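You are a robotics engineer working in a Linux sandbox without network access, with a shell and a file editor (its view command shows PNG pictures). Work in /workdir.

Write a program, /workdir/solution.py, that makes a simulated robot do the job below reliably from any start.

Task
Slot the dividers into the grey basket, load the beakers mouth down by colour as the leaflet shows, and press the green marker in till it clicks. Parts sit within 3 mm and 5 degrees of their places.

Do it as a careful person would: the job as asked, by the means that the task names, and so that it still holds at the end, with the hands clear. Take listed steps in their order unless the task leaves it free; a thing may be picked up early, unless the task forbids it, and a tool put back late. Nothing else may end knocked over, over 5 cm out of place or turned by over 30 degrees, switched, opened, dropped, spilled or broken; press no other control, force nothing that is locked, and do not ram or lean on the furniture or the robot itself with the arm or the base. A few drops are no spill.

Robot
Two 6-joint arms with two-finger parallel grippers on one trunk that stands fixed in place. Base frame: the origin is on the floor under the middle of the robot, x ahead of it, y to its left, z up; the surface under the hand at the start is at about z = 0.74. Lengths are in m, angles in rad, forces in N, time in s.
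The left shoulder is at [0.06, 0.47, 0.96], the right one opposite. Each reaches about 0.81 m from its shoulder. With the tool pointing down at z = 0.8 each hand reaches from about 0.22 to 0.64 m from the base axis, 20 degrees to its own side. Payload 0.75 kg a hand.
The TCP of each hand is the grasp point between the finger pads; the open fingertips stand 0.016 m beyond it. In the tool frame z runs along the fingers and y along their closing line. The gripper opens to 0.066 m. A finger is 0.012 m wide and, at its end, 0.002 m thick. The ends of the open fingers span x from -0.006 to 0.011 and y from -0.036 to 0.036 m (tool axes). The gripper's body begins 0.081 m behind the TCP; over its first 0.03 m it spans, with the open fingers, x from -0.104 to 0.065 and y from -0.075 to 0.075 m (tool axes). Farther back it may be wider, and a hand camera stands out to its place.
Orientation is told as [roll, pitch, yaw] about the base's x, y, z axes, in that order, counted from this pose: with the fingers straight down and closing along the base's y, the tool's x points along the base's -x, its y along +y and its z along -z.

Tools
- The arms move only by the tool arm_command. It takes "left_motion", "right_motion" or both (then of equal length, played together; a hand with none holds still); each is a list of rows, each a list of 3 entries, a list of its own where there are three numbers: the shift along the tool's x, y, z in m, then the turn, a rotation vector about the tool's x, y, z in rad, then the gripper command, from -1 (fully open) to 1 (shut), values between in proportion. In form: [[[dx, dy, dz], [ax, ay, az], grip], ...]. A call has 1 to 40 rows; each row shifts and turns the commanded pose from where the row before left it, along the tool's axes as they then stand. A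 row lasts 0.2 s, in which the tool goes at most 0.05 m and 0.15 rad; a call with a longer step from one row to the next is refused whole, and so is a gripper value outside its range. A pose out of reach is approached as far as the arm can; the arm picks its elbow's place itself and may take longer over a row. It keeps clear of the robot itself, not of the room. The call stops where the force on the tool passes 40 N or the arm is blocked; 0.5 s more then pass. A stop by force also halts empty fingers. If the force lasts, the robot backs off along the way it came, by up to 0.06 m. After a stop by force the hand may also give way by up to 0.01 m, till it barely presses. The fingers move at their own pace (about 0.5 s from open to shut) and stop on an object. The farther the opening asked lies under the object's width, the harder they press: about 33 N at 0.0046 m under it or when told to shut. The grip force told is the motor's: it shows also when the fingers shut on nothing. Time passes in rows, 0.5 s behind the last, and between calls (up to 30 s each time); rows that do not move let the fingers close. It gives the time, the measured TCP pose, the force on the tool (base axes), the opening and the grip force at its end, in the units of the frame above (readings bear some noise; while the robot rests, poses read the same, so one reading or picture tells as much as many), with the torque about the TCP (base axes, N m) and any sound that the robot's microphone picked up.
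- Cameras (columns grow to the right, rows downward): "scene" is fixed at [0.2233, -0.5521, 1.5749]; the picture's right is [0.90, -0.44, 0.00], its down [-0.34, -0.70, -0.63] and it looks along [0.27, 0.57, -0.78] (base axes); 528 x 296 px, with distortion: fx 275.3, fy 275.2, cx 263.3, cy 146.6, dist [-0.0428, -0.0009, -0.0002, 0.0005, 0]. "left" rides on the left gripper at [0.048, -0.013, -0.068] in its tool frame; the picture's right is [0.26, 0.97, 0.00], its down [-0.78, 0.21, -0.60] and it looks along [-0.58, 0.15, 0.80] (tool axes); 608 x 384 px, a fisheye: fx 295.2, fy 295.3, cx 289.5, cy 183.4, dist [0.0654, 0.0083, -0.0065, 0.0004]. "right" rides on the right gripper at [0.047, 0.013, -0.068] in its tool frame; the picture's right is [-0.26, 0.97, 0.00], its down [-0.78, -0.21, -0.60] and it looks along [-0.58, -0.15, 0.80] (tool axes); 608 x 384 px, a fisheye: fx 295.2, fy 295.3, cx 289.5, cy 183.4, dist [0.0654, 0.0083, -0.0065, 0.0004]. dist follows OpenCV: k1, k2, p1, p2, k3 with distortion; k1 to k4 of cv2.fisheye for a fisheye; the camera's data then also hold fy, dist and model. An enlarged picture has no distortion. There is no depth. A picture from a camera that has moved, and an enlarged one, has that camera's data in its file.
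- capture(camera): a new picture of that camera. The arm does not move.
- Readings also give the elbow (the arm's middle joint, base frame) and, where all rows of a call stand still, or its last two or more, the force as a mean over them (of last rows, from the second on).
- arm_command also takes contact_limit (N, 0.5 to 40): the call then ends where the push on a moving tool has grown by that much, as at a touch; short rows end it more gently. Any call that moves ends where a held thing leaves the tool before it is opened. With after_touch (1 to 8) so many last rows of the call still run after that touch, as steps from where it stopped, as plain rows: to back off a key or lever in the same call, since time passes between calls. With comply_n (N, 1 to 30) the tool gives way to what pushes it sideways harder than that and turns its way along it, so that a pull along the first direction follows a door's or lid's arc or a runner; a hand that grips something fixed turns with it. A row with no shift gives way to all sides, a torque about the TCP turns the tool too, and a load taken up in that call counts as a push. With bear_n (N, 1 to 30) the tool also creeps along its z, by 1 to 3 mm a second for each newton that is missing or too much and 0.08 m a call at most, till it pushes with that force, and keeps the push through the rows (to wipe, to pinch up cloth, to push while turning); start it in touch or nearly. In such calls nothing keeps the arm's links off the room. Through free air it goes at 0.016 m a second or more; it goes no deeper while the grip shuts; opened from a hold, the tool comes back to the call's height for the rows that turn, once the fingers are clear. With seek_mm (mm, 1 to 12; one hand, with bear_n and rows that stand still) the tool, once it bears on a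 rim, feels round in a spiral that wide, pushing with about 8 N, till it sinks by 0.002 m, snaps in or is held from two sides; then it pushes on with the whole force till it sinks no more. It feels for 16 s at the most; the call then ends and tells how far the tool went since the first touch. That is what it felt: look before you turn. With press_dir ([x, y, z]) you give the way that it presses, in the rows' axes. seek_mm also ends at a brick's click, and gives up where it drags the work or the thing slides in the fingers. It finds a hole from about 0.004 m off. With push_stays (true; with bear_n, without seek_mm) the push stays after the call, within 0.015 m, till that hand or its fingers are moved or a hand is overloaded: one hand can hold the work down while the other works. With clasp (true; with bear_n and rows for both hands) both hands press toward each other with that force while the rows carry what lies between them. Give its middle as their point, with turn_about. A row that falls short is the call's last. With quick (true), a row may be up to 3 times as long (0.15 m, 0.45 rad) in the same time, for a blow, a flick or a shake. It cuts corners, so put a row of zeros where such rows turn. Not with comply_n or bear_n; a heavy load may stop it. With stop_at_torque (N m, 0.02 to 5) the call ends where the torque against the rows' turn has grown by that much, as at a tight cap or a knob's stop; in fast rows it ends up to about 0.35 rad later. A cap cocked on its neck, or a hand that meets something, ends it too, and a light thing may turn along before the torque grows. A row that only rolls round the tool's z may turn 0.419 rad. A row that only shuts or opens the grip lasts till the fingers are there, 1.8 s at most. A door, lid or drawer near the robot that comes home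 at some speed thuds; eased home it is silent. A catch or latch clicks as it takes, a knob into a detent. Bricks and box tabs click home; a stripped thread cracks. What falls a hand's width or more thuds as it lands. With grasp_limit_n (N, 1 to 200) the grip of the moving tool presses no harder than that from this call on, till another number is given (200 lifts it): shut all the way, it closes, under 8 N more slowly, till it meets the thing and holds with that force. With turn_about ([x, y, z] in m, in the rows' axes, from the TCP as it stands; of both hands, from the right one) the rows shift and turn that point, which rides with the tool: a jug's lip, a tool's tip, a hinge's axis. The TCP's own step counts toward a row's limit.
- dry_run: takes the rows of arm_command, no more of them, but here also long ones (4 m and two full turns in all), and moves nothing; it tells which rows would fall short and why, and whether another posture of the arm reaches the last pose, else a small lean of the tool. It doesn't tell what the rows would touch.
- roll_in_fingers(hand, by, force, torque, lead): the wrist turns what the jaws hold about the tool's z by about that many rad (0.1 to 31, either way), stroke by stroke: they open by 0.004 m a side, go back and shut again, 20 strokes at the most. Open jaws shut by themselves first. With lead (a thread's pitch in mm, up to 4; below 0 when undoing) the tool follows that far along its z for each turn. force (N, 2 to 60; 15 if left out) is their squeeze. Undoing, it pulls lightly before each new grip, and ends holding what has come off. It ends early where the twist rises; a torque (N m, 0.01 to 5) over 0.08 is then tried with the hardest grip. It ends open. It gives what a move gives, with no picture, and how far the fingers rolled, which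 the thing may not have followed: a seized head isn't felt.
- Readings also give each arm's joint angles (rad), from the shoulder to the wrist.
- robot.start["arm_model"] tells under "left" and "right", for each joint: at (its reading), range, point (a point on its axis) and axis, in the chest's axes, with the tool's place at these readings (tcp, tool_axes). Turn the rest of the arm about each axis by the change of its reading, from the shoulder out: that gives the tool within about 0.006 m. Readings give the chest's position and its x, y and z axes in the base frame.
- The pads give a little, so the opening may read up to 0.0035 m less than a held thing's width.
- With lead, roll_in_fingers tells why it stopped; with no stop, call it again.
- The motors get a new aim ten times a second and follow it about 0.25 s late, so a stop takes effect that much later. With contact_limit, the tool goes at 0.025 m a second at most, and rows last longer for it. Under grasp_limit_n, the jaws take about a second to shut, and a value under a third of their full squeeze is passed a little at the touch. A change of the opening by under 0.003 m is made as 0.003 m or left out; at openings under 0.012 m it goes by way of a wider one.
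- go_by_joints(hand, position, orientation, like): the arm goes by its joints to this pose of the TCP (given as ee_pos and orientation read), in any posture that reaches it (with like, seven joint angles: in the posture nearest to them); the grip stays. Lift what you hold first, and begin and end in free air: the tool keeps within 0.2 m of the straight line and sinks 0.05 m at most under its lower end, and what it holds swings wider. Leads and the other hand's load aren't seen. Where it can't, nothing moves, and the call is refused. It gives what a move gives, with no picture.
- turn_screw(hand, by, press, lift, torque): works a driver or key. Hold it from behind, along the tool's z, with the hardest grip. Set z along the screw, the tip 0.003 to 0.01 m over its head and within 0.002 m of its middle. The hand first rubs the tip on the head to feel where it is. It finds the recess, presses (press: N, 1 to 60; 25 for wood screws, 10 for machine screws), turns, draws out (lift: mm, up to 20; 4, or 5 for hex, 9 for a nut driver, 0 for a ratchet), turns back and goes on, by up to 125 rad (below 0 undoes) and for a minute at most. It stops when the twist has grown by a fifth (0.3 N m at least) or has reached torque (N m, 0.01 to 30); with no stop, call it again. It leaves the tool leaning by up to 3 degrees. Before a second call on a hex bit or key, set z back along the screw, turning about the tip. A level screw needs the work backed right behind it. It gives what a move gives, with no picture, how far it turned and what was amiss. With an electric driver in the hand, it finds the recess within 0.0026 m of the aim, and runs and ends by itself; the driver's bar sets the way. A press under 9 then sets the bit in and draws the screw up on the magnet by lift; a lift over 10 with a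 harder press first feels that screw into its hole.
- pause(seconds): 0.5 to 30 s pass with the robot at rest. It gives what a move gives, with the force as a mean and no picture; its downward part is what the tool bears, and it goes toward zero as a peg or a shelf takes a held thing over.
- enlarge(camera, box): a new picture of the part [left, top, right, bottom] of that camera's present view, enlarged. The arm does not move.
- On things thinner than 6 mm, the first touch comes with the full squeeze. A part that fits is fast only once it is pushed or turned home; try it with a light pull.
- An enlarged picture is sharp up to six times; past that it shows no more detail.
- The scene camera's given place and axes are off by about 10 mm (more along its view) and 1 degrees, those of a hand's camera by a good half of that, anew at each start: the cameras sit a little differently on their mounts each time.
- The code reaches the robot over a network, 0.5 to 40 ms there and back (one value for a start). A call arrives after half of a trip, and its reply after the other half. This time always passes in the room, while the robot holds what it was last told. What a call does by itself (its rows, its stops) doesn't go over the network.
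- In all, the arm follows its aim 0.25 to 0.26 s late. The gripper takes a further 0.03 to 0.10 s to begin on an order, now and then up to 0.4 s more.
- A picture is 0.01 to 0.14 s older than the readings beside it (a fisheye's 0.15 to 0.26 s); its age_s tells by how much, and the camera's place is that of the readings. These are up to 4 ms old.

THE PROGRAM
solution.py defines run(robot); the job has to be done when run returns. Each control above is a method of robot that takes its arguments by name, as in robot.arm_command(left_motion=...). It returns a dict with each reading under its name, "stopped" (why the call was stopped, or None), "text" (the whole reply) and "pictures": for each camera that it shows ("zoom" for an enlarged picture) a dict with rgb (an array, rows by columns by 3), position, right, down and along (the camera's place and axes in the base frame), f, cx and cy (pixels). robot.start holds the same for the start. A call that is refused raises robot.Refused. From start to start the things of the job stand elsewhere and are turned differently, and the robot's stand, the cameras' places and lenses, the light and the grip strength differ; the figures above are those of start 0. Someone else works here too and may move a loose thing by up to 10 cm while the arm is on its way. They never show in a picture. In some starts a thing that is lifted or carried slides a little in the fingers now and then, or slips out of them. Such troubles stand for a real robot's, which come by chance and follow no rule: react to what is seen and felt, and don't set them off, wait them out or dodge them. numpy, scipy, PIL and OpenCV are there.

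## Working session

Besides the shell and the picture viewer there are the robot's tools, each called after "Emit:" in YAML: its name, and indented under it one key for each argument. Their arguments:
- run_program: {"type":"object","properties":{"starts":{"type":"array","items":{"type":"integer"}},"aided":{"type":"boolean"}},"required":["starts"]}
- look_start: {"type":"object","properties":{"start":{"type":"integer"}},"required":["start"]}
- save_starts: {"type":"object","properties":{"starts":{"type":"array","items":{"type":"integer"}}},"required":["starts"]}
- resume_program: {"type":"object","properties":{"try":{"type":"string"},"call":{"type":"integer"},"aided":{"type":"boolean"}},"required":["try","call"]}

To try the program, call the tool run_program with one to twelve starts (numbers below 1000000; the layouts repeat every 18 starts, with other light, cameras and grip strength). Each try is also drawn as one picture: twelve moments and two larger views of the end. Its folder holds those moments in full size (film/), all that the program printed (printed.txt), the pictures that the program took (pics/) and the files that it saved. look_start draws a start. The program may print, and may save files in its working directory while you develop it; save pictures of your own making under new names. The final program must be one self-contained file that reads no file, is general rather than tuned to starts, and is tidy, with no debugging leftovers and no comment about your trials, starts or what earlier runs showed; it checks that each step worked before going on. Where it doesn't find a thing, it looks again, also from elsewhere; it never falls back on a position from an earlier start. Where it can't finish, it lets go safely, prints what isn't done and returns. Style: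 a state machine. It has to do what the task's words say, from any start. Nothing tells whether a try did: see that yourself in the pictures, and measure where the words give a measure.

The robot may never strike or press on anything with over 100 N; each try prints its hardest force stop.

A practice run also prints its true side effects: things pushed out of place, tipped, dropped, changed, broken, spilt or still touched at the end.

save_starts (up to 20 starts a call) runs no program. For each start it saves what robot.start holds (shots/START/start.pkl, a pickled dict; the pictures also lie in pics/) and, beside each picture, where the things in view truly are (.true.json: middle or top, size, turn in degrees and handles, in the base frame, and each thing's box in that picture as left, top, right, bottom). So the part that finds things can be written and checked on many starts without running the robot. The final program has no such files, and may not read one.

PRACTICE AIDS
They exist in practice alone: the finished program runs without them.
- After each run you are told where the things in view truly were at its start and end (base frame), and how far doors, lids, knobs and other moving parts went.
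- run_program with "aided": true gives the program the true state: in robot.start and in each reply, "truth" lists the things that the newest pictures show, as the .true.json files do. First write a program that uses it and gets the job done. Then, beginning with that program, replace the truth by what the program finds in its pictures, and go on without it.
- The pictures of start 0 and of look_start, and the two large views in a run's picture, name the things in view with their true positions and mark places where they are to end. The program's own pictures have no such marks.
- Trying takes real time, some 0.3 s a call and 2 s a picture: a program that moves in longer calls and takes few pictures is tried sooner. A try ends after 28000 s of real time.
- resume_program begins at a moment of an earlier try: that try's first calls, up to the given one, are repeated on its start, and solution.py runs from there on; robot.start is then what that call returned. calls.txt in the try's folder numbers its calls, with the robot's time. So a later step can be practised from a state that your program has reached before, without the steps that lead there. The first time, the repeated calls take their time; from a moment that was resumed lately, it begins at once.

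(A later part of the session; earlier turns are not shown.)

```bash
cd /workdir && ls runs | tail -12 && grep -h -E "CAP|snap|TROUBLE|socket|clicked" runs/035*/say.txt | cut -c1-200 | head -120
```

```text
033_start90
034_start75
034_start93
034_start95
035_start104
035_start110
035_start116
035_start124
035_start165
035_start79
035_start82
035_start86
 142.1   socket 0.00 0 [-0. -0.  0.] [-0. -0.]
 150.2   socket 0.00 0 [-0. -0.  0.] [-0. -0.]
 154.2   socket 0.00 0 [ 0. -0.  0.] [ 0. -0.]
 160.9   socket 0.11 14 [0.95 0.22 3.01] [1.94 0.43]
 186.0   socket 0.00 0 [ 0. -0. -0.] [ 0.   -0.01]
 189.8   socket 0.07 5 [-0.02  0.04 -1.1 ] [-0.02  0.06]
 193.5   socket 0.00 0 [-0. -0. -0.] [-0. -0.]
 197.5   socket 0.00 0 [-0. -0.  0.] [-0. -0.]
 304.4   socket 0.76 149 [0.32 0.15 4.44] [ 0.2  -0.75]
 304.4 CAP (1, 0.799) 0.8
 315.4   [right heard: snap]
 320.2   socket 0.79 153 [ 0.88 -0.02  0.37] [ 3.29 -1.54]
 320.2 CAP (4, 0.795) 3.6
 342.1   socket 0.86 174 [ 0.28  0.2  -0.22] [ 0.18 -0.66]
 342.1 CAP (1, 0.795) 0.7
 141.0   socket 0.00 0 [-0. -0.  0.] [-0. -0.]
 148.6   socket 0.04 5 [0.01 0.04 7.37] [0.03 0.03]
 152.6   socket 0.08 7 [ 0.09 -0.16  3.67] [ 0.15 -0.25]
 157.7   socket 0.12 15 [ 0.09 -0.29 -3.06] [ 0.13 -0.32]
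 175.4   socket 0.39 26 [-0.15  0.09 -6.09] [-0.03  0.2 ]
 249.3   socket 0.83 155 [0.   0.38 4.35] [-0.11  0.58]
 249.3 CAP (1, 0.799) 0.6
 260.5   [right heard: snap]
 265.6   socket 0.84 159 [-0.85 -0.    0.48] [-3.35 -1.31]
 265.6 CAP (4, 0.795) 3.6
 295.1   socket 0.81 134 [-0.17  0.13 -0.36] [-0.41 -0.3 ]
 295.1 CAP (0, 0.794) 0.5
 141.8   socket 0.00 0 [-0.  0.  0.] [-0.  0.]
 149.7   socket 0.00 0 [-0.  0.  0.] [-0.  0.]
 153.5   socket 0.15 6 [-0.04  0.04  6.34] [-0.14  0.16]
 250.9   socket 0.86 158 [-0.21 -0.04  4.57] [-0.86 -1.16]
 250.9 CAP (1, 0.799) 1.4
 267.8   [left_ heard: snap]
 272.8   socket 0.90 161 [-0.75 -0.21 -0.02] [-2.77 -2.07]
 272.8 CAP (4, 0.795) 3.5
 292.0   socket 0.83 133 [-0.36  0.09 -0.28] [-0.66 -0.63]
 292.0 CAP (1, 0.795) 0.9
 150.1   socket 0.00 0 [ 0. -0. -0.] [ 0. -0.]
 157.7   socket 0.00 0 [ 0. -0. -0.] [ 0. -0.]
 161.7   socket 0.24 9 [ 0.04  0.07 -2.04] [0.02 0.06]
 241.4   socket 0.89 188 [-0.13  0.23  3.81] [-1.26 -1.25]
 241.4 CAP (2, 0.799) 1.8
 269.1   [left_ heard: snap]
 274.1   socket 0.78 170 [-0.4   0.4  -0.19] [-1.68 -0.21]
 274.1 CAP (2, 0.795) 1.7
 131.6   socket 0.06 8 [-0.03  0.06 -1.57] [-0.06  0.15]
 139.4   socket 0.00 0 [ 0.  0. -0.] [0. 0.]
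 143.4   socket 0.10 7 [-0.17  0.03 -3.44] [-0.23  0.04]
 279.8   socket 0.90 180 [ 0.08 -0.31  6.77] [ 0.12 -0.96]
 279.8 CAP (1, 0.801) 1.0
 307.1   [left_ heard: snap]
 312.0   socket 0.85 182 [0.05 0.02 0.18] [ 0.56 -0.3 ]
 312.0 CAP (0, 0.794) 0.6
 136.7   socket 0.00 0 [-0.  0.  0.] [-0.  0.]
 144.3   socket 0.05 6 [-0.1  -0.06 10.14] [-0.23 -0.13]
 148.4   socket 0.00 0 [-0.  0. -0.] [-0.  0.]
 154.7   socket 0.00 0 [-0. -0. -0.] [-0. -0.]
 171.8   socket 0.05 6 [0.04 0.08 2.16] [0.06 0.1 ]
 175.6   socket 0.08 4 [0.12 0.07 2.05] [0.21 0.12]
 179.3   socket 0.00 0 [ 0. -0. -0.] [ 0. -0.]
 183.4   socket 0.00 0 [ 0. -0. -0.] [ 0. -0.]
 248.3   socket 0.90 186 [-0.14 -0.01  4.45] [-0.72 -0.91]
 248.3 CAP (1, 0.799) 1.2
 266.4   [left_ heard: snap]
 271.5   socket 0.89 162 [-0.12  0.11 -0.3 ] [-0.57 -0.72]
 271.5 CAP (1, 0.795) 0.9
 137.0   socket 0.00 0 [0. 0. 0.] [0. 0.]
 144.4   socket 0.12 8 [ 0.11  0.   -4.41] [ 0.04 -0.02]
 148.5   socket 0.09 6 [ 0.2  -0.01 -4.44] [ 0.27 -0.01]
 155.5   socket 0.09 11 [-0.17 -0.23  2.83] [-0.22 -0.38]
 172.9   socket 0.00 0 [-0. -0.  0.] [-0. -0.]
 176.7   socket 0.38 27 [-0.34 -0.7  -3.66] [-0.33 -1.36]
 180.5   socket 0.69 33 [-0.23 -0.12 -6.89] [-0.29  0.01]
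 193.0   socket 0.00 2 [ 0.02 -0.02 -0.2 ] [ 0.06 -0.05]
 194.3   socket 0.00 0 [-0. -0.  0.] [-0. -0.]
 194.3 CAP (0, 0.756) False
 194.3 TROUBLE the marker has not clicked
 206.6   socket 0.25 18 [-0.41 -0.51 -3.67] [-0.73 -1.05]
 214.2   socket 0.00 0 [ 0.  0. -0.] [0. 0.]
 216.9   socket 0.00 0 [-0.  0. -0.] [-0.  0.]
 221.1   socket 0.14 9 [ 0.18  0.11 -5.71] [0.2  0.12]
 224.8   socket 0.10 13 [ 0.05  0.47 10.68] [0.15 0.89]
 228.4   socket 0.08 10 [-0.36 -0.2   0.24] [-0.63 -0.31]
 236.5   socket 0.00 0 [ 0.   -0.   -0.03] [ 0. -0.]
 240.3   socket 0.14 17 [-0.17  0.04  2.41] [-0.22  0.54]
 244.1   socket 0.31 20 [-0.14 -0.05 -4.36] [-0.17 -0.08]
 248.2   socket 0.00 0 [-0. -0. -0.] [-0. -0.]
 327.6   socket 0.84 165 [-0.15  0.45  5.11] [-0.4  0.2]
 327.6 CAP (0, 0.8) 0.4
 343.8   [left_ heard: snap]
 348.9   socket 0.78 118 [-0.27  0.29 -0.66] [-0.81  0.71]
 348.9 CAP (1, 0.795) 1.1
 127.8   socket 0.00 0 [-0. -0. -0.] [-0. -0.]
 135.7   socket 0.00 0 [ 0. -0. -0.] [ 0. -0.]
 141.6   socket 0.00 0 [-0. -0. -0.] [-0. -0.]
 168.9   socket 0.00 0 [-0. -0. -0.] [-0. -0.]
 177.2   socket 0.00 0 [-0. -0. -0.] [-0. -0.]
 248.9   socket 0.84 166 [0.35 0.33 3.29] [ 0.99 -0.94]
 248.9 CAP (1, 0.799) 1.4
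 262.4   [right heard: snap]
 267.4   socket 0.81 146 [ 0.18  0.37 -0.44] [0.18 0.08]
 267.4 CAP (0, 0.794) 0.2
```

```bash
cd /workdir && wc -l src/*.py && cat build.sh && cat dev/x8.py && cat dev/x5.py
```

```text
   158 src/p1_geometry.py
   374 src/p2_vision.py
   523 src/p3_parts.py
   422 src/p4_arm.py
   390 src/p5_plan.py
   449 src/p6_scene.py
   553 src/p7_job.py
  2869 total
#!/bin/bash
# build.sh            -> final program;  build.sh dev [extra.py] -> with logging (and another run())
cd /workdir
if [ "$1" = dev ]; then cat src/p*.py $2 dev/wrap.py > solution.py
else cat src/p*.py | grep -v -E '^\s*(say|note)\(' > solution.py; fi
python3 -m py_compile solution.py && rm -rf __pycache__ && wc -l solution.py


_sight_cap = Job.sight_cap
def _sight_cap2(self):
    cap = _sight_cap(self)
    m = [x for x in SPY.truth or [] if x['name'] == 'green marker']
    say('CAP', m and (m[0]['tilt'], m[0]['centre'][2]), cap is not None and '%.1f' % np.degrees(lean_of(cap)))
    return cap
Job.sight_cap = _sight_cap2
Scene.basket_strayed = lambda self: False


# marker only
_empty = Job.empty_seats
Job.empty_seats = lambda self: [s for s in _empty(self) if 'marker' in s.name]
Job.inspect = lambda self: (setattr(self, 'inspected', True), State.CHOOSE)[1]
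_costs = stance_costs
def stance_costs(arm, poses, gap, obstacles, spare=0.0):
    B = SCENE[0].basket.T
    if gap in (0, Marker.opening): obstacles = list(obstacles) + [Beaker('red', B @ s.T) for s in SEATS if 'beaker' in s.name]
    return _costs(arm, poses, gap, obstacles, spare)
```

```bash
cd /workdir && cut -c1-220 runs/035_start82/say.txt | sed -n 1,140p
```

```text
   0.0 CALIBRATE
  14.5 mount left [0.97 0.97]
  22.8 mount right [0.96 0.94]
  29.1 hunt basket 0.78 940 ['0.26 220', '0.35 500', '0.47 518', '0.42 598', '0.78 940', '0.78 937', '0.36 304', '0.38 570', '0.53 650', '0.78 935']
  34.6 calibrate left 0.88 965 surprise 0.9
  39.7 calibrate left 0.88 966 surprise 1.1
  42.3 calibrate left 0.89 936 surprise 0.9
  49.0 hunt basket 0.77 900 ['0.77 900', '0.77 899', '0.42 330', '0.37 500', '0.77 899', '0.77 899', '0.31 267', '0.41 564', '0.29 225', '0.77 898']
  49.0 calibrate left 0.77 900 surprise 2.8
  58.2 calibrate left 0.86 940 surprise 3.8
  63.9 calibrate left 0.92 880 surprise 2.7
  75.3 calibrate right 0.84 1033 surprise 2.1
  80.2 calibrate right 0.82 903 surprise 0.6
  83.0 calibrate right 0.82 890 surprise 1.6
  89.8 hunt basket 0.76 823 ['0.76 821', '0.76 821', '0.30 290', '0.38 491', '0.30 284', '0.76 823', '0.28 266', '0.35 457', '0.55 663', '0.75 821']
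  89.8 calibrate right 0.76 823 surprise 1.9
  98.5 calibrate right 0.86 894 surprise 2.2
 105.0 calibrate right 0.91 968 surprise 2.0
 116.2 calibrate left 0.89 959 surprise 2.8
 124.5 front 0.2520000000000001 -0.01 0.64
 133.0 front 0.2520000000000001 -0.01 1.11
 133.0 SCAN
 137.0   socket 0.00 0 [0. 0. 0.] [0. 0.]
 137.0   sight yellow beaker 1.00 164 [1. 1.] [2.14 1.07 0.   0.   0.   0.  ] True
 137.0 found yellow beaker [ 336.65 -257.67  740.  ]
 137.0   sight red beaker 1.00 160 [1. 1.] [-1.3   0.17  0.    0.    0.    0.  ] True
 137.0 found red beaker [ 419.62 -360.4   740.  ]
 137.0   sight blue beaker 0.97 156 [1. 1.] [-2.22  0.3   0.    0.    0.    0.01] True
 137.0 found blue beaker [ 474.24 -261.53  740.  ]
 137.0   sight blue beaker 0.86 102 [0.83 1.  ] [ 2.49 -2.05  0.    0.    0.   -0.  ] True
 137.0 found blue beaker [ 321.57 -100.33  740.  ]
 137.0   sight red beaker 0.97 156 [1. 1.] [19.61 11.92  0.    0.    0.    0.  ] True
 137.0 found red beaker [ 462.12 -163.51  740.  ]
 137.0   sight yellow beaker 1.00 107 [0.88 1.  ] [ 0.23 -1.15  0.    0.    0.    0.  ] True
 137.0 found yellow beaker [ 563.08 -346.3   740.  ]
 137.0   sight blue beaker 0.29 10 [0.75 1.  ] [ 0.57 -1.77  0.    0.    0.   -0.  ] False
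 137.0   sight yellow beaker 1.00 156 [1. 1.] [-0.77 -0.46  0.    0.    0.   -0.  ] True
 137.0 found yellow beaker [ 596.03 -175.89  740.  ]
 137.0 stand 0.00
 144.4   socket 0.12 8 [ 0.11  0.   -4.41] [ 0.04 -0.02]
 144.4   sight blue beaker 0.46 57 [1. 1.] [15.76 -2.62  0.    0.    0.   -0.01] False
 144.4   sight red beaker 1.00 160 [1. 1.] [23.07  5.25  0.    0.    0.    0.01] True
 144.4 found red beaker [ 681.58 -238.07  740.  ]
 144.4   sight blue beaker 0.96 123 [0.96 1.  ] [-2.56  1.61  0.    0.    0.   -0.  ] True
 144.4 found blue beaker [ 655.96 -358.97  740.  ]
 144.4 stand 0.00
 148.5   socket 0.09 6 [ 0.2  -0.01 -4.44] [ 0.27 -0.01]
 148.5 stand 0.00
 155.5   socket 0.09 11 [-0.17 -0.23  2.83] [-0.22 -0.38]
 155.5 stand 0.93
 165.6 read stand 0.97 ['white', 'black', 'black', 'white']
 172.9   socket 0.00 0 [-0. -0.  0.] [-0. -0.]
 176.7   socket 0.38 27 [-0.34 -0.7  -3.66] [-0.33 -1.36]
 180.5   socket 0.69 33 [-0.23 -0.12 -6.89] [-0.29  0.01]
 180.5 CHOOSE
 180.5 INSPECT
 180.5 CHOOSE
 180.5 press 0 cost -0.1 lean 0.10 [ 0.04  1.26 -1.13] 0.02905354290942419 [0.01]
 180.5 PRESS
 193.0   basket left 0.85 443 [-0.7  -0.37 -0.24  2.98  1.92  3.1 ]
 193.0   socket 0.00 2 [ 0.02 -0.02 -0.2 ] [ 0.06 -0.05]
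 194.3   basket right 0.97 895 [-0.82  0.8   0.87  4.28  1.39 -3.28]
 194.3   socket 0.00 0 [-0. -0.  0.] [-0. -0.]
 194.3 CAP (0, 0.756) False
 194.3 TROUBLE the marker has not clicked
 194.3 RECOVER
 206.6   basket left 0.83 940 [ 0.99  0.13 -0.38  1.62  1.25 -2.43]
 206.6   socket 0.25 18 [-0.41 -0.51 -3.67] [-0.73 -1.05]
 206.6 CHOOSE
 206.6 SCAN
 214.2   socket 0.00 0 [ 0.  0. -0.] [0. 0.]
 214.2   sight blue beaker 0.00 0 [0.88 1.  ] [ 0.57 -1.15  0.    0.    0.    0.  ] False
 216.9   socket 0.00 0 [-0.  0. -0.] [-0.  0.]
 216.9   sight blue beaker 0.00 0 [0.88 1.  ] [ 0.37 -0.98  0.    0.    0.    0.  ] False
 221.1   socket 0.14 9 [ 0.18  0.11 -5.71] [0.2  0.12]
 224.8   socket 0.10 13 [ 0.05  0.47 10.68] [0.15 0.89]
 228.4   socket 0.08 10 [-0.36 -0.2   0.24] [-0.63 -0.31]
 236.5   socket 0.00 0 [ 0.   -0.   -0.03] [ 0. -0.]
 240.3   socket 0.14 17 [-0.17  0.04  2.41] [-0.22  0.54]
 244.1   socket 0.31 20 [-0.14 -0.05 -4.36] [-0.17 -0.08]
 248.2   socket 0.00 0 [-0. -0. -0.] [-0. -0.]
 248.2   sight green marker 0.62 77 [1. 1.] [-0.39  0.6   0.    0.    0.   -0.  ] True
 248.2 found green marker [316.89 273.89 754.  ]
 248.2 CHOOSE
 248.2 move left green marker from [316.89 273.89 754.  ] to [433.85  12.78 792.  ] final tilt 0.10
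 248.2 PICK
 256.2   sight green marker 1.00 124 [1. 1.] [ 0.94  1.04  0.    0.    0.   -0.  ] True
 258.7   settle 0 [ 0.62  1.8  -1.4 ]
 263.1   settle 3 [ 0.02  0.33 -0.66]
 264.0   gap 20.5 [-0.29  0.55 -1.58  1.56  3.51  5.25]
 265.6 INSERT
 278.7   basket left 0.87 609 [-1.06  0.14  0.05  1.51  3.32  2.  ]
 279.9   held left 0.94 138 [ 0.09  0.65  1.54 -2.36 -1.81 -0.  ]
 287.9   settle 5 [ 0.85 -0.48  1.19]
 288.9   basket left 0.86 477 [-0.03 -0.15 -0.29  2.11  3.97 -0.16]
 290.1   held left 0.92 134 [ 0.04 -0.07 -0.06  0.55  1.95  0.  ]
 296.3   settle 6 [-0.05 -0.33  0.29]
 304.0   held left 0.91 132 [ 0.02  0.06  0.05 -0.25  6.94  0.  ]
 304.0   in [-0.34  0.41 -4.58 11.53 10.01  0.88] [ 0.37 -0.14  4.62]
 308.5 press 0 cost -0.1 lean 0.10 [ 0.04  1.25 -1.14] 0.0296373170956854 [0.01]
 308.5 PRESS
 327.6   basket left 0.84 436 [ 0.14 -0.44 -0.24  3.88  1.88  0.54]
 327.6   socket 0.84 165 [-0.15  0.45  5.11] [-0.4  0.2]
 327.6 CAP (0, 0.8) 0.4
 333.2   settle 2 [ 0.26 -0.37 -0.3 ]
 334.5   touch [ 0.6  -0.35 -1.42  3.07  0.72 -1.02] [0.25 0.17]
 336.1   push 3 [ 0.59 -0.35 -1.22  3.11  0.78 -0.06] [1.6, -2.1, 6.0]
 337.6   push 3 [ 0.46 -0.76 -0.99  0.88  1.13 -0.1 ] [1.5, -1.7, 7.3]
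 339.2   push 6 [ 0.7  -2.08 -0.37 -6.64  2.08  1.7 ] [-2.5, 2.2, 8.8]
 340.7   push 6 [ 0.26 -0.99  0.03 -5.32  4.48  1.74] [-4.6, 4.4, 9.6]
 342.3   push 9 [ 0.42 -0.91  0.74 -7.6   1.69  1.98] [-4.2, 5.5, 13.7]
 343.8   [left_ heard: snap]
 343.8   push 12 [  0.68  -1.75   4.46 -16.82   1.12   3.59] [-2.7, 1.2, 15.6]
 348.9   basket left 0.85 433 [-0.03 -0.11 -0.34  3.91  2.35 -2.33]
 348.9   socket 0.78 118 [-0.27  0.29 -0.66] [-0.81  0.71]
 348.9 CAP (1, 0.795) 1.1
 348.9 placed green marker [0]
 348.9 CHOOSE
 348.9 INSPECT
 348.9 CHOOSE
 348.9 FINISH
 359.5 TRUTH ? ? ? ? ? ? ? ? ? ? ? ? ? 0.9
 359.5 wall 245
```

```bash
cd /workdir && cat src/p7_job.py
```

```text
# ----------------------------------------------------------------------------------------------
# The job
# ----------------------------------------------------------------------------------------------

HOVER = TALLEST + 0.035
ALONG_PADS = np.array([1, 0, 1, 0, 1, 0])
ACROSS_PADS = np.array([0, 1, 0, 1, 0, 1])
MOST_TROUBLES = 12
MOST_DRAGS = 6
MOST_NUDGES = 4
MOST_CARRIES = 8
MOST_PRESSES = 8
CAP_LEVER = 1.6


class State(enum.Enum):
    CALIBRATE = 'calibrate'
    SCAN = 'scan'
    CHOOSE = 'choose'
    PICK = 'pick'
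    DRAG = 'drag'
    NUDGE = 'nudge'
    SLOT = 'slot'
    SET = 'set_down'
    INSERT = 'insert'
    PRESS = 'press'
    CHECK = 'check'
    INSPECT = 'inspect'
    RECOVER = 'recover'
    PUT_BACK = 'put_back'
    FINISH = 'finish'
    DONE = 'done'


CARRY = {Basket: State.DRAG, Divider: State.SLOT, Beaker: State.SET, Marker: State.INSERT}


def is_down(heights):
    """Whether a divider whose ends are seen at these heights stands on the basket's floor."""
    return heights.mean() < 0.003 and heights.max() < 0.005


class Job:
    """The state machine: each state is a method that gives the next state, and any trouble leads to RECOVER."""

    def __init__(self, robot):
        self.robot, self.scene = robot, Scene(robot)
        self.planner = Planner(self.scene)
        self.move, self.inspected, self.counts = None, False, collections.Counter()
        self.last_seen = SCAN_SPOTS[0]

    def run(self):
        state = State.CALIBRATE
        while state is not State.DONE:
            say(state.name)
            try:
                state = getattr(self, state.value)()
            except (Trouble, self.robot.Refused) as trouble:
                say('TROUBLE', trouble)
                print(f'{state.name.lower()}: {trouble}')
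                self.counts['troubles in a row'] += 1
                if state is State.PICK or state in CARRY.values():
                    self.move.arm.mishaps.append((self.move.start if state is State.PICK else self.move.end) @ self.move.grasp)
                if state is State.FINISH:
                    state = State.DONE
                else:
                    state = State.RECOVER if self.counts['troubles in a row'] < MOST_TROUBLES else State.FINISH
        for seat in self.empty_seats():
            print(f'not done: a {seat.name} is not in its place')
        if self.scene.basket_home is not None and self.scene.basket_strayed():
            print('not done: the basket is not back where it stood')

    def seated(self, part):
        return not self.scene.is_held(part) and any(seat.holds(part, self.scene.basket) for seat in SEATS)

    def empty_seats(self):
        things = [part for part in self.scene.things if not self.scene.is_held(part)]
        return [seat for seat in SEATS if not any(seat.holds(part, self.scene.basket) for part in things)]

    # -- Finding and choosing -------------------------------------------------------------------

    def calibrate(self):
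        self.counts['calibrations'] += 1
        if self.counts['calibrations'] > 4:
            return State.FINISH
        self.scene.calibrate()
        self.scene.find_front()
        return State.SCAN

    def scan(self):
        self.counts['scans'] += 1
        self.scene.scan(self.last_seen, (0.0, 0.8, -0.8, 1.4)[(self.counts['scans'] - 1) % 4])
        return State.CHOOSE

    def choose(self):
        scene, empty = self.scene, self.empty_seats()
        holder = next((arm for arm in scene.arms if arm.holds), None)
        if not empty and scene.basket_strayed() and self.counts['nudges'] < MOST_NUDGES:
            self.move = self.planner.basket_return()
            if self.move:
                return State.NUDGE
        before_marker = len(empty) == 1 and not holder
        if (not empty or before_marker) and not self.inspected:
            return State.INSPECT
        if not empty:
            return State.FINISH
        name = empty[0].name
        seats = [seat for seat in empty if seat.name == name]
        parts = [part for part in scene.named(name) if not self.seated(part)]
        if len(parts) < len(seats) and self.counts['scans'] < 4 and not holder:
            return State.SCAN
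        self.counts['scans'] = 0
        if holder:
            self.move = self.planner.move_on(holder, empty)
            if self.move:
                return CARRY[type(self.move.part)]
        elif any(isinstance(part, Marker) and scene.in_basket(part) for part in parts):
            self.move = self.planner.press_move(parts[0])
            if self.move:
                return State.PRESS if self.counts['presses'] < MOST_PRESSES else State.FINISH
            parts = []
        self.move = self.next_move(empty, seats, [] if holder else parts)
        if not self.move or self.counts[self.move.part.name] > MOST_CARRIES * max(1, len(scene.named(self.move.part.name))):
            return State.PUT_BACK if holder else State.FINISH
        say('move', self.move.arm.side, self.move.part.name, 'from', self.move.start[:3, 3] * 1e3, 'to', self.move.end[:3, 3] * 1e3, 'final' if self.move.final else 'cell' if self.move.seat else '', 'tilt %.2f' % np.arcsin(self.move.grasp[0, 2]))
        return State.PICK

    def next_move(self, empty, seats, parts):
        """Stands a fallen beaker up, or brings the basket into reach, or else takes one of some parts towards its seats."""
        planner, standing = self.planner, [part for part in parts if not part.toppled]
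        fallen = [part for part in self.scene.things if part.toppled and parts]
        move = next(filter(None, itertools.chain(map(planner.righting_move, fallen), map(planner.freeing_move, fallen))), None)
        if not move and self.counts['drags'] < MOST_DRAGS:
            stage = [seat for seat in empty if ('divider' in seat.name) == ('divider' in seats[0].name)]
            move = planner.basket_move(stage, 1.0 if self.counts['drags'] < 3 else 2.0)
        return move or (planner.next_move(standing, seats) if standing else None)

    # -- Taking ---------------------------------------------------------------------------------

    def confirm(self, arm, part):
        """Looks at a part from above it, and tells whether it is about where it was."""
        scene = self.scene
        view = scene.look(arm)
        if isinstance(part, Round):
            scene.review(view)
            shade = 0.15 * scene.in_basket(part)
            there = part in scene.things and (scene.sight(scene.look(arm, part.corners(0.012)), part, 0.009, shade) or part.toppled)
            if not there:
                self.mislay(part, arm)
        elif scene.on_stand(part):
            there = not scene.stand_has_moved(view)
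            if not there:
                scene.forget_stand()
        else:
            there = scene.sight_basket(view)
            if not there:
                scene.find_basket(arm)
        return there

    def mislay(self, part, arm):
        """Forgets a part that is not where it was thought to be."""
        scene = self.scene
        inside = scene.in_basket(part)
        if part in scene.things:
            scene.things.remove(part)
        if inside:
            scene.review(scene.find_basket(arm))

    def pick(self):
        scene, move = self.scene, self.move
        arm, part, planned = move.arm, move.part, move.part.T
        self.last_seen = part.place
        self.counts[part.name] += 1
        scene.park(scene.other(arm))
        arm.set_gap(move.opening)
        goal = move.start @ move.grasp
        scene.travel(arm, goal, 0.06 if part.toppled else HOVER - apply(goal, PINCH)[2])
        if not self.confirm(arm, part):
            arm.mishaps.append(goal)
            return State.CHOOSE
        pinch = apply(goal, PINCH)
        way = apply(part.T @ inverse(planned), pinch) - pinch
        if np.linalg.norm(way) > 0.008:
            return State.CHOOSE
        start = shift(way) @ about(pinch, turn(yaw_of(part.T @ inverse(planned)))) @ move.start
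        goal = start @ move.grasp
        arm.hoist(goal, 0.03)
        arm.settle(arm.above(goal, 0.03), level=0.002, height=0.006, tries=3)
        arm.hoist(goal, 0, 0.01)
        if not arm.settle(goal) and np.linalg.norm(arm.miss(goal)[:3]) > 0.005:
            raise Trouble(f'the {arm.side} hand cannot get round the {part.name}')
        arm.set_gap(0, part.squeeze)
        say('  gap', arm.gap * 1e3, arm.miss(goal) * 1e3)
        if not max(move.width - 0.005, 0.0012) < arm.gap < move.width + 0.004:
            scene.things = [other for other in scene.things if other is not part]
            raise Trouble(f'the {arm.side} hand has missed the {part.name}')
        if part is not scene.basket:
            miss = pose_vector(inverse(arm.tool) @ goal)
            arm.bear(part, arm.tool @ small_pose(miss * ALONG_PADS) @ inverse(move.grasp))
            part.origin, self.inspected = start, False
            arm.hoist(goal, 0.025, 0.007, free=False)
        return CARRY[type(part)]

    # -- Carrying and putting -------------------------------------------------------------------

    def drag(self):
        """Slides the basket, which the hand holds by a wall, to where its seats are in better reach."""
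        scene, move = self.scene, self.move
        arm, grasp = move.arm, inverse(scene.basket.T) @ move.arm.tool
        self.counts['drags'] += 1
        try:
            arm.line(move.end @ grasp, 0.004, free=False)
            arm.relax()
        finally:
            scene.shift_base(scene.basket, levelled(arm.tool @ inverse(grasp)))
        arm.set_gap(move.opening)
        scene.find_basket(arm)
        return State.CHOOSE

    def nudge(self):
        """Pushes the loaded basket back towards where it stood, in one brisk stroke so that it does not judder."""
        scene, move = self.scene, self.move
        arm, back = move.arm, shift(RUN_UP * unit((move.start - move.end)[:3, 3]))
        ready = back @ move.start @ move.grasp
        self.counts['nudges'] += 1
        scene.park(scene.other(arm))
        scene.rise(arm)
        arm.set_gap(OPEN_GAP)
        scene.travel(arm, ready, HOVER - apply(ready, PINCH)[2])
        if not self.confirm(arm, scene.basket) or np.linalg.norm(scene.basket.place - move.start[:3, 3]) > 0.005:
            return State.CHOOSE
        arm.hoist(ready, 0, 0.01)
        arm.settle(ready, level=0.002, tries=3)
        self.inspected = False
        arm.line(move.end @ move.grasp, free=False)
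        scene.shift_base(scene.basket, levelled(arm.tool @ inverse(move.grasp)))
        arm.line(back @ arm.tool, 0.005, free=False)
        scene.find_basket(arm)
        return State.CHOOSE

    def goal(self):
        """The tool's pose that has the held part at its destination."""
        move = self.move
        move.end = self.planner.berth(move.arm, self.scene.basket.T @ move.seat.T if move.seat else move.end, move.end)
        if move.end is None:
            raise Trouble(f'the {move.part.name} cannot be put down as it is held')
        return move.end @ inverse(move.arm.hold)

    def feet(self):
        return apply(self.move.arm.hold, self.move.part.feet)

    def look_down(self):
        """A picture from the carrying hand. The basket is placed anew by it, or else by one from the watching hand."""
        scene, arm = self.scene, self.move.arm
        view, trust = scene.look(arm), 0.0 if isinstance(self.move.part, Beaker) else 1.0
        if self.move.seat and not scene.sight_basket(view, trust) and not scene.sight_basket(scene.look(scene.other(arm)), 0):
            raise Trouble('the basket is not where it was')
        return view

    def post_watcher(self):
        """Has the other hand watch a seat from the side; after trouble, from elsewhere."""
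        scene, move = self.scene, self.move
        watcher, aside = scene.other(move.arm), (0, 1, -1)[self.counts['troubles in a row'] % 3]
        if isinstance(move.part, Divider):
            scene.aim_across(watcher, move.end @ shift(0.045 * UP) @ turn(0.3 * aside), 0.6)
        elif move.seat:
            scene.aim(watcher, (move.end[:3, 3] + scene.basket.place) / 2 + 0.04 * UP, 0.34, 0.7 * aside, 0.2)

    def bring(self):
        """Carries the part to above its destination."""
        scene, move = self.scene, self.move
        goal = move.end @ move.grasp
        scene.park(scene.other(move.arm))
        scene.travel(move.arm, goal, TALLEST + 0.02 - move.end[2, 3] - move.part.feet[:, 2].min())
        self.post_watcher()
        return self.look_down()

    def measure_load(self, view):
        """Measures how the part sits in the fingers, by a view from their own hand or else from the watching one."""
        scene, arm = self.scene, self.move.arm
        if not scene.sight_load(view, arm, ALONG_PADS + ACROSS_PADS) and self.move.seat:
            self.watch()

    def come_to(self, height, level):
        """Brings the part's feet to some height straight above their place."""
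        arm, goal = self.move.arm, self.goal()
        arm.line(arm.above(goal, arm.tool[2, 3] - goal[2, 3]))
        arm.hoist(goal, height, 0.01)
        arm.settle(arm.above(goal, height), self.feet(), level)

    def let_go(self):
        arm, part = self.move.arm, self.move.part
        if not isinstance(part, Beaker):
            arm.relax()
        arm.set_gap(part.opening)
        part.T, part.unfinished = self.move.end, not self.move.final
        part.settings += 1
        self.counts['troubles in a row'] = 0
        return State.CHECK

    def side_view(self):
        """A picture of the part and the basket from the hand that does not carry."""
        scene = self.scene
        view = scene.look(scene.other(self.move.arm), np.vstack([self.move.part.corners(0.01), scene.basket.corners()]))
        if not scene.sight_basket(view, 0):
            raise Trouble('the basket is not where it was')
        return view

    def watch(self):
        """Measures from the side how the part has slid or tipped in the fingers; gives its feet's heights over their places."""
        scene, arm, view = self.scene, self.move.arm, self.side_view()
        if not scene.sight_load(view, arm, ALONG_PADS):
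            closer = scene.look(view.arm, arm.load.corners(0.015))
            closer.pose = view.pose
            if not scene.sight_load(closer, arm, ALONG_PADS):
                raise Trouble(f'the {arm.load.name} is not to be made out in the hand')
        feet = apply(inverse(self.move.end) @ arm.load.T, arm.load.feet)
        say('  feet', feet.ravel() * 1e3)
        return feet[:, 2]

    def tip_back(self):
        """Tips the divider in the fingers till it is held as planned, by bearing its lower end on the basket's rim."""
        move, arm, divider = self.move, self.move.arm, self.move.part
        planned = move.end @ move.grasp
        low, high = sorted(apply(planned, self.feet()), key=lambda foot: foot[2])
        drop, pinch = (high - low)[2] / 2, apply(inverse(arm.hold), PINCH)
        if drop < 0.005:
            return
        way = 0.025 * unit((low - high) * [1, 1, 0]) + (RIM - FLOOR) * UP
        goal = arm.above(shift(way + apply(move.end, pinch) - apply(planned, PINCH)) @ planned, 0)
        arm.hoist(arm.tool, max(0.0, goal[2, 3] + drop + 0.012 - arm.tool[2, 3]), 0.007, free=False)
        arm.line(arm.above(goal, arm.tool[2, 3] - goal[2, 3]))
        arm.hoist(goal, drop + 0.006, 0.01)
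        arm.lower(goal, step=0.004)
        arm.bear(divider, shift(apply(arm.tool, PINCH) - apply(move.end, pinch)) @ move.end)
        arm.hoist(goal, 0.018, 0.007, free=False)
        say('  tipped back', drop * 1e3)
        self.watch()

    def slot(self):
        """Slots the divider into its grooves, with the other hand's camera watching from the side."""
        arm, entry = self.move.arm, RIM - FLOOR + 0.005
        self.bring()
        self.watch()
        for _ in range(4):
            self.tip_back()
            self.come_to(entry + 0.002, 0.0015)
            self.look_down()
            self.watch()
            goal, middle = self.goal(), self.feet().mean(0)
            arm.settle(arm.above(goal, entry), self.feet(), 0.0005)
            arm.lower(arm.above(goal, entry - 0.018), middle, 0.005)
            say('  in', arm.miss(goal, middle) * 1e3)
            if self.watch().max() < entry - 0.013:
                arm.lower(goal, middle)
                arm.push(goal, 4.0, middle)
                say('  down', arm.miss(goal, middle) * 1e3)
                if is_down(self.watch()):
                    return self.let_go()
            arm.hoist(goal, entry + 0.012, 0.007, free=False)
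            self.watch()
        raise Trouble('the divider does not go into its grooves')

    def set_down(self):
        """Stands the beaker in its cell, or on the table for the other hand."""
        scene, move, arm = self.scene, self.move, self.move.arm
        view = self.bring()
        self.measure_load(view)
        scene.review(view)
        if scene.occupant(move.end, move.part):
            raise Trouble('something stands where the beaker is to go')
        self.come_to(0.06, 0.002)
        self.measure_load(self.look_down())
        self.come_to(0.012, 0.0015)
        goal, foot = arm.above(self.goal(), 0.0015), self.feet()[0]
        arm.line(goal, 0.004)
        arm.settle(goal, [foot], 0.0005, 0.0012)
        say('  down', arm.miss(goal, foot) * 1e3)
        if arm.miss(goal, foot)[2] < -0.008:
            raise Trouble('the beaker does not get down to the floor')
        return self.let_go()

    def insert(self):
        """Sets the marker's pin in the socket and lets go."""
        scene, arm, marker = self.scene, self.move.arm, self.move.part
        self.bring()
        scene.sounds.clear()
        self.measure_load(scene.look(arm, marker.corners(0.012)))
        for _ in range(3):
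            self.come_to(PIN_LENGTH + 0.006, 0.0015)
            self.look_down()
            self.measure_load(scene.look(arm, marker.corners(0.012)))
            goal, pin = self.goal(), self.feet()[0]
            arm.settle(arm.above(goal, PIN_LENGTH + 0.003), [pin], 0.0005)
            arm.lower(arm.above(goal, MARKER_STROKE - 0.002), pin, 0.003, 0.005, 0.7)
            self.measure_load(scene.look(arm, marker.corners(0.012)))
            say('  in', arm.miss(goal, pin) * 1e3, (apply(inverse(self.move.end) @ marker.T, marker.feet[0]) - marker.feet[0]) * 1e3)
            if (marker.place - self.move.end[:3, 3])[2] < MARKER_STROKE + 0.0013:
                self.let_go()
                marker.T, marker.unfinished = shift(MARKER_STROKE * UP) @ marker.T, True
                arm.hoist(arm.tool, 0.03, 0.006, free=False)
                self.move = self.planner.press_move(marker)
                return State.PRESS if self.move else State.CHOOSE
            arm.hoist(goal, PIN_LENGTH + 0.012, 0.005, free=False)
        raise Trouble('the marker does not go into its socket')

    def sight_cap(self):
        """Lifts the hand off the marker, and measures how that sits in its socket."""
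        scene, arm, marker = self.scene, self.move.arm, self.move.part
        arm.hoist(arm.tool, self.move.end[2, 3] + 0.046 - apply(arm.tool, FINGERTIP)[2], 0.006, free=False)
        arm.set_gap(marker.opening)
        cap = scene.sight_in_socket(self.look_down(), marker)
        return scene.sight_in_socket(self.side_view(), marker) if cap is None else cap

    def bear_on_cap(self, offset, upright, most):
        """Sets the shut fingertips on the cap, draws it upright and presses ever harder while it stays so, till it clicks."""
        scene, arm, axes = self.scene, self.move.arm, self.scene.basket.T[:3, :3]
        stance = scene.basket.T @ self.move.seat.T @ self.move.grasp
        goal = aim = shift(axes @ [*upright, offset[2]]) @ stance
        touch, force = shift(axes @ [*(CAP_LEVER * (offset[:2] - upright)), 0]) @ goal, 3
        scene.sounds.clear()
        arm.set_gap(0)
        arm.line(arm.above(touch, arm.tool[2, 3] - touch[2, 3]))
        arm.hoist(touch, 0.004, 0.005)
        arm.settle(arm.above(touch, 0.004), [FINGERTIP], 0.0005, 0.001)
        arm.line(touch, 0.002, free=False)
        say('  touch', arm.miss(touch, FINGERTIP) * 1e3, (touch - goal)[:2, 3] * 1e3)
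        arm.push(touch, force, FINGERTIP)
        say('  push', force, arm.miss(touch, FINGERTIP) * 1e3, arm.reply[arm.side + '_ft_force'])
        for _ in range(16):
            arm.push(shift(-(arm.miss(goal, FINGERTIP)[2] + 0.001) * UP) @ aim, force, FINGERTIP)
            say('  push', force, arm.miss(goal, FINGERTIP) * 1e3, arm.reply[arm.side + '_ft_force'])
            drift = arm.miss(goal, FINGERTIP)[:2]
            aim = shift(*(0.6 * drift), 0) @ aim
            force += 3 * (np.linalg.norm(drift) < 0.0012)
            if 'snap' in scene.sounds or force > most or np.linalg.norm(drift) > 0.005:
                break
        arm.relax()

    def press(self):
        """Presses the marker in till it clicks, and looks that it stays down."""
        scene, arm, marker, upright = self.scene, self.move.arm, self.move.part, None
        scene.park(scene.other(arm))
        scene.travel(arm, self.move.end @ self.move.grasp, 0.03)
        self.post_watcher()
        while True:
            cap = self.sight_cap()
            if 'snap' in scene.sounds and (cap is None or cap[2, 3] < 0.75 * MARKER_STROKE):
                marker.T, marker.unfinished, marker.fixed = scene.basket.T @ shift(SOCKET), False, True
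                scene.basket.marked = True
                return self.straighten(cap)
            self.counts['presses'] += 1
            if cap is None or self.counts['presses'] > MOST_PRESSES:
                scene.things.remove(marker)
                raise Trouble('the marker has not clicked')
            upright = 0.6 * cap[:2, 3] if upright is None else 0.5 * upright
            self.bear_on_cap(cap[:3, 3], upright, min(22 + 3 * self.counts['presses'], 34))

    def straighten(self, cap):
        """Draws the clicked marker upright for as long as it is seen to lean."""
        for _ in range(4):
            if cap is None or lean_of(cap) < 0.045:
                break
            self.bear_on_cap(cap[:3, 3], cap[:2, 3] - 0.012 * cap[:2, 2], 9)
            cap = self.sight_cap()
        say('placed', 'green marker', [0])
        return State.CHOOSE

    # -- Checking -------------------------------------------------------------------------------

    def check(self):
        """Draws the hand back and looks where the part has come to rest."""
        scene, arm, part = self.scene, self.move.arm, self.move.part
        self.last_seen = part.place
        arm.hoist(arm.tool, HOVER - apply(arm.tool, PINCH)[2], 0.01)
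        if isinstance(part, Divider):
            view, seat = self.side_view(), scene.basket.T @ self.move.seat.T
            T, fit = part.locate_held(view, scene.parts, 0.0006)
            feet = apply(inverse(seat) @ T, part.feet)
            say('  seated %.2f %d' % (fit.match, fit.count), feet.ravel() * 1e3)
            note('part', part.name, T, T, view.pose)
            if not part.good(fit):
                scene.things.remove(part)
            elif np.abs(feet[:, 1]).max() > 0.005 or not is_down(feet[:, 2]):
                part.T, part.unfinished = T, True
        else:
            scene.examine(part, arm)
        say('placed', part.name, self.move.seat and np.array(self.move.seat.error(part, scene.basket)) * 1e3, self.seated(part))
        return State.CHOOSE

    def inspect(self):
        """Measures all beakers in the basket once more, each from above."""
        scene = self.scene
        unseen = {part: inverse(scene.basket.T) @ part.T for part in scene.things if isinstance(part, Beaker) and scene.in_basket(part)}
        while unseen:
            chosen = max(unseen, key=lambda part: part.place[1])
            view = scene.examine(chosen, min(scene.arms, key=lambda arm: np.linalg.norm(chosen.place - arm.chain.shoulder)))
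            for part in list(unseen):
                clear = view.overlooks(part.place, 0.88) and part.coloured(view, scene.parts)[0] > 0.9
                if part is chosen or part not in scene.things or (clear and scene.sight(view, part)):
                    before = scene.basket.T @ unseen.pop(part)
                    if np.linalg.norm(before[:3, 3] - part.place) < 0.002:
                        part.T = between(before, part.T, 0.5)
        self.inspected = True
        return State.CHOOSE

    def recover(self):
        """Gets the hands clear, and looks again at what a hand had to do with."""
        scene = self.scene
        for arm in scene.arms:
            arm.wait()
            if arm.load and not arm.holds:
                self.last_seen = arm.load.place
                scene.things.remove(arm.load)
                arm.load = None
            if not arm.load and arm.grip == 1:
                arm.set_gap(min(arm.gap + 0.016, OPEN_GAP))
            try:
                scene.rise(arm)
            except Trouble:
                arm.shrug()
        if scene.front is None:
            return State.CALIBRATE
        scene.review(scene.find_basket(next(arm for arm in scene.arms if not arm.load)))
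        return State.CHOOSE

    def put_back(self):
        """Sets what a hand holds down where it was taken."""
        scene = self.scene
        for arm in [arm for arm in scene.arms if arm.holds]:
            part, goal = arm.load, arm.load.origin @ inverse(arm.hold)
            scene.park(scene.other(arm))
            scene.travel(arm, goal, 0.03)
            arm.settle(arm.above(goal, 0.03), apply(arm.hold, part.feet))
            arm.lower(arm.above(goal, 0))
            arm.relax()
            arm.set_gap(part.opening)
            part.T = part.origin
            scene.rise(arm)
        return State.CHOOSE

    def finish(self):
        """Empties the hands and takes them away."""
        self.put_back()
        for arm in self.scene.arms:
            self.scene.park(arm)
        return State.DONE


def run(robot):
    Job(robot).run()
```

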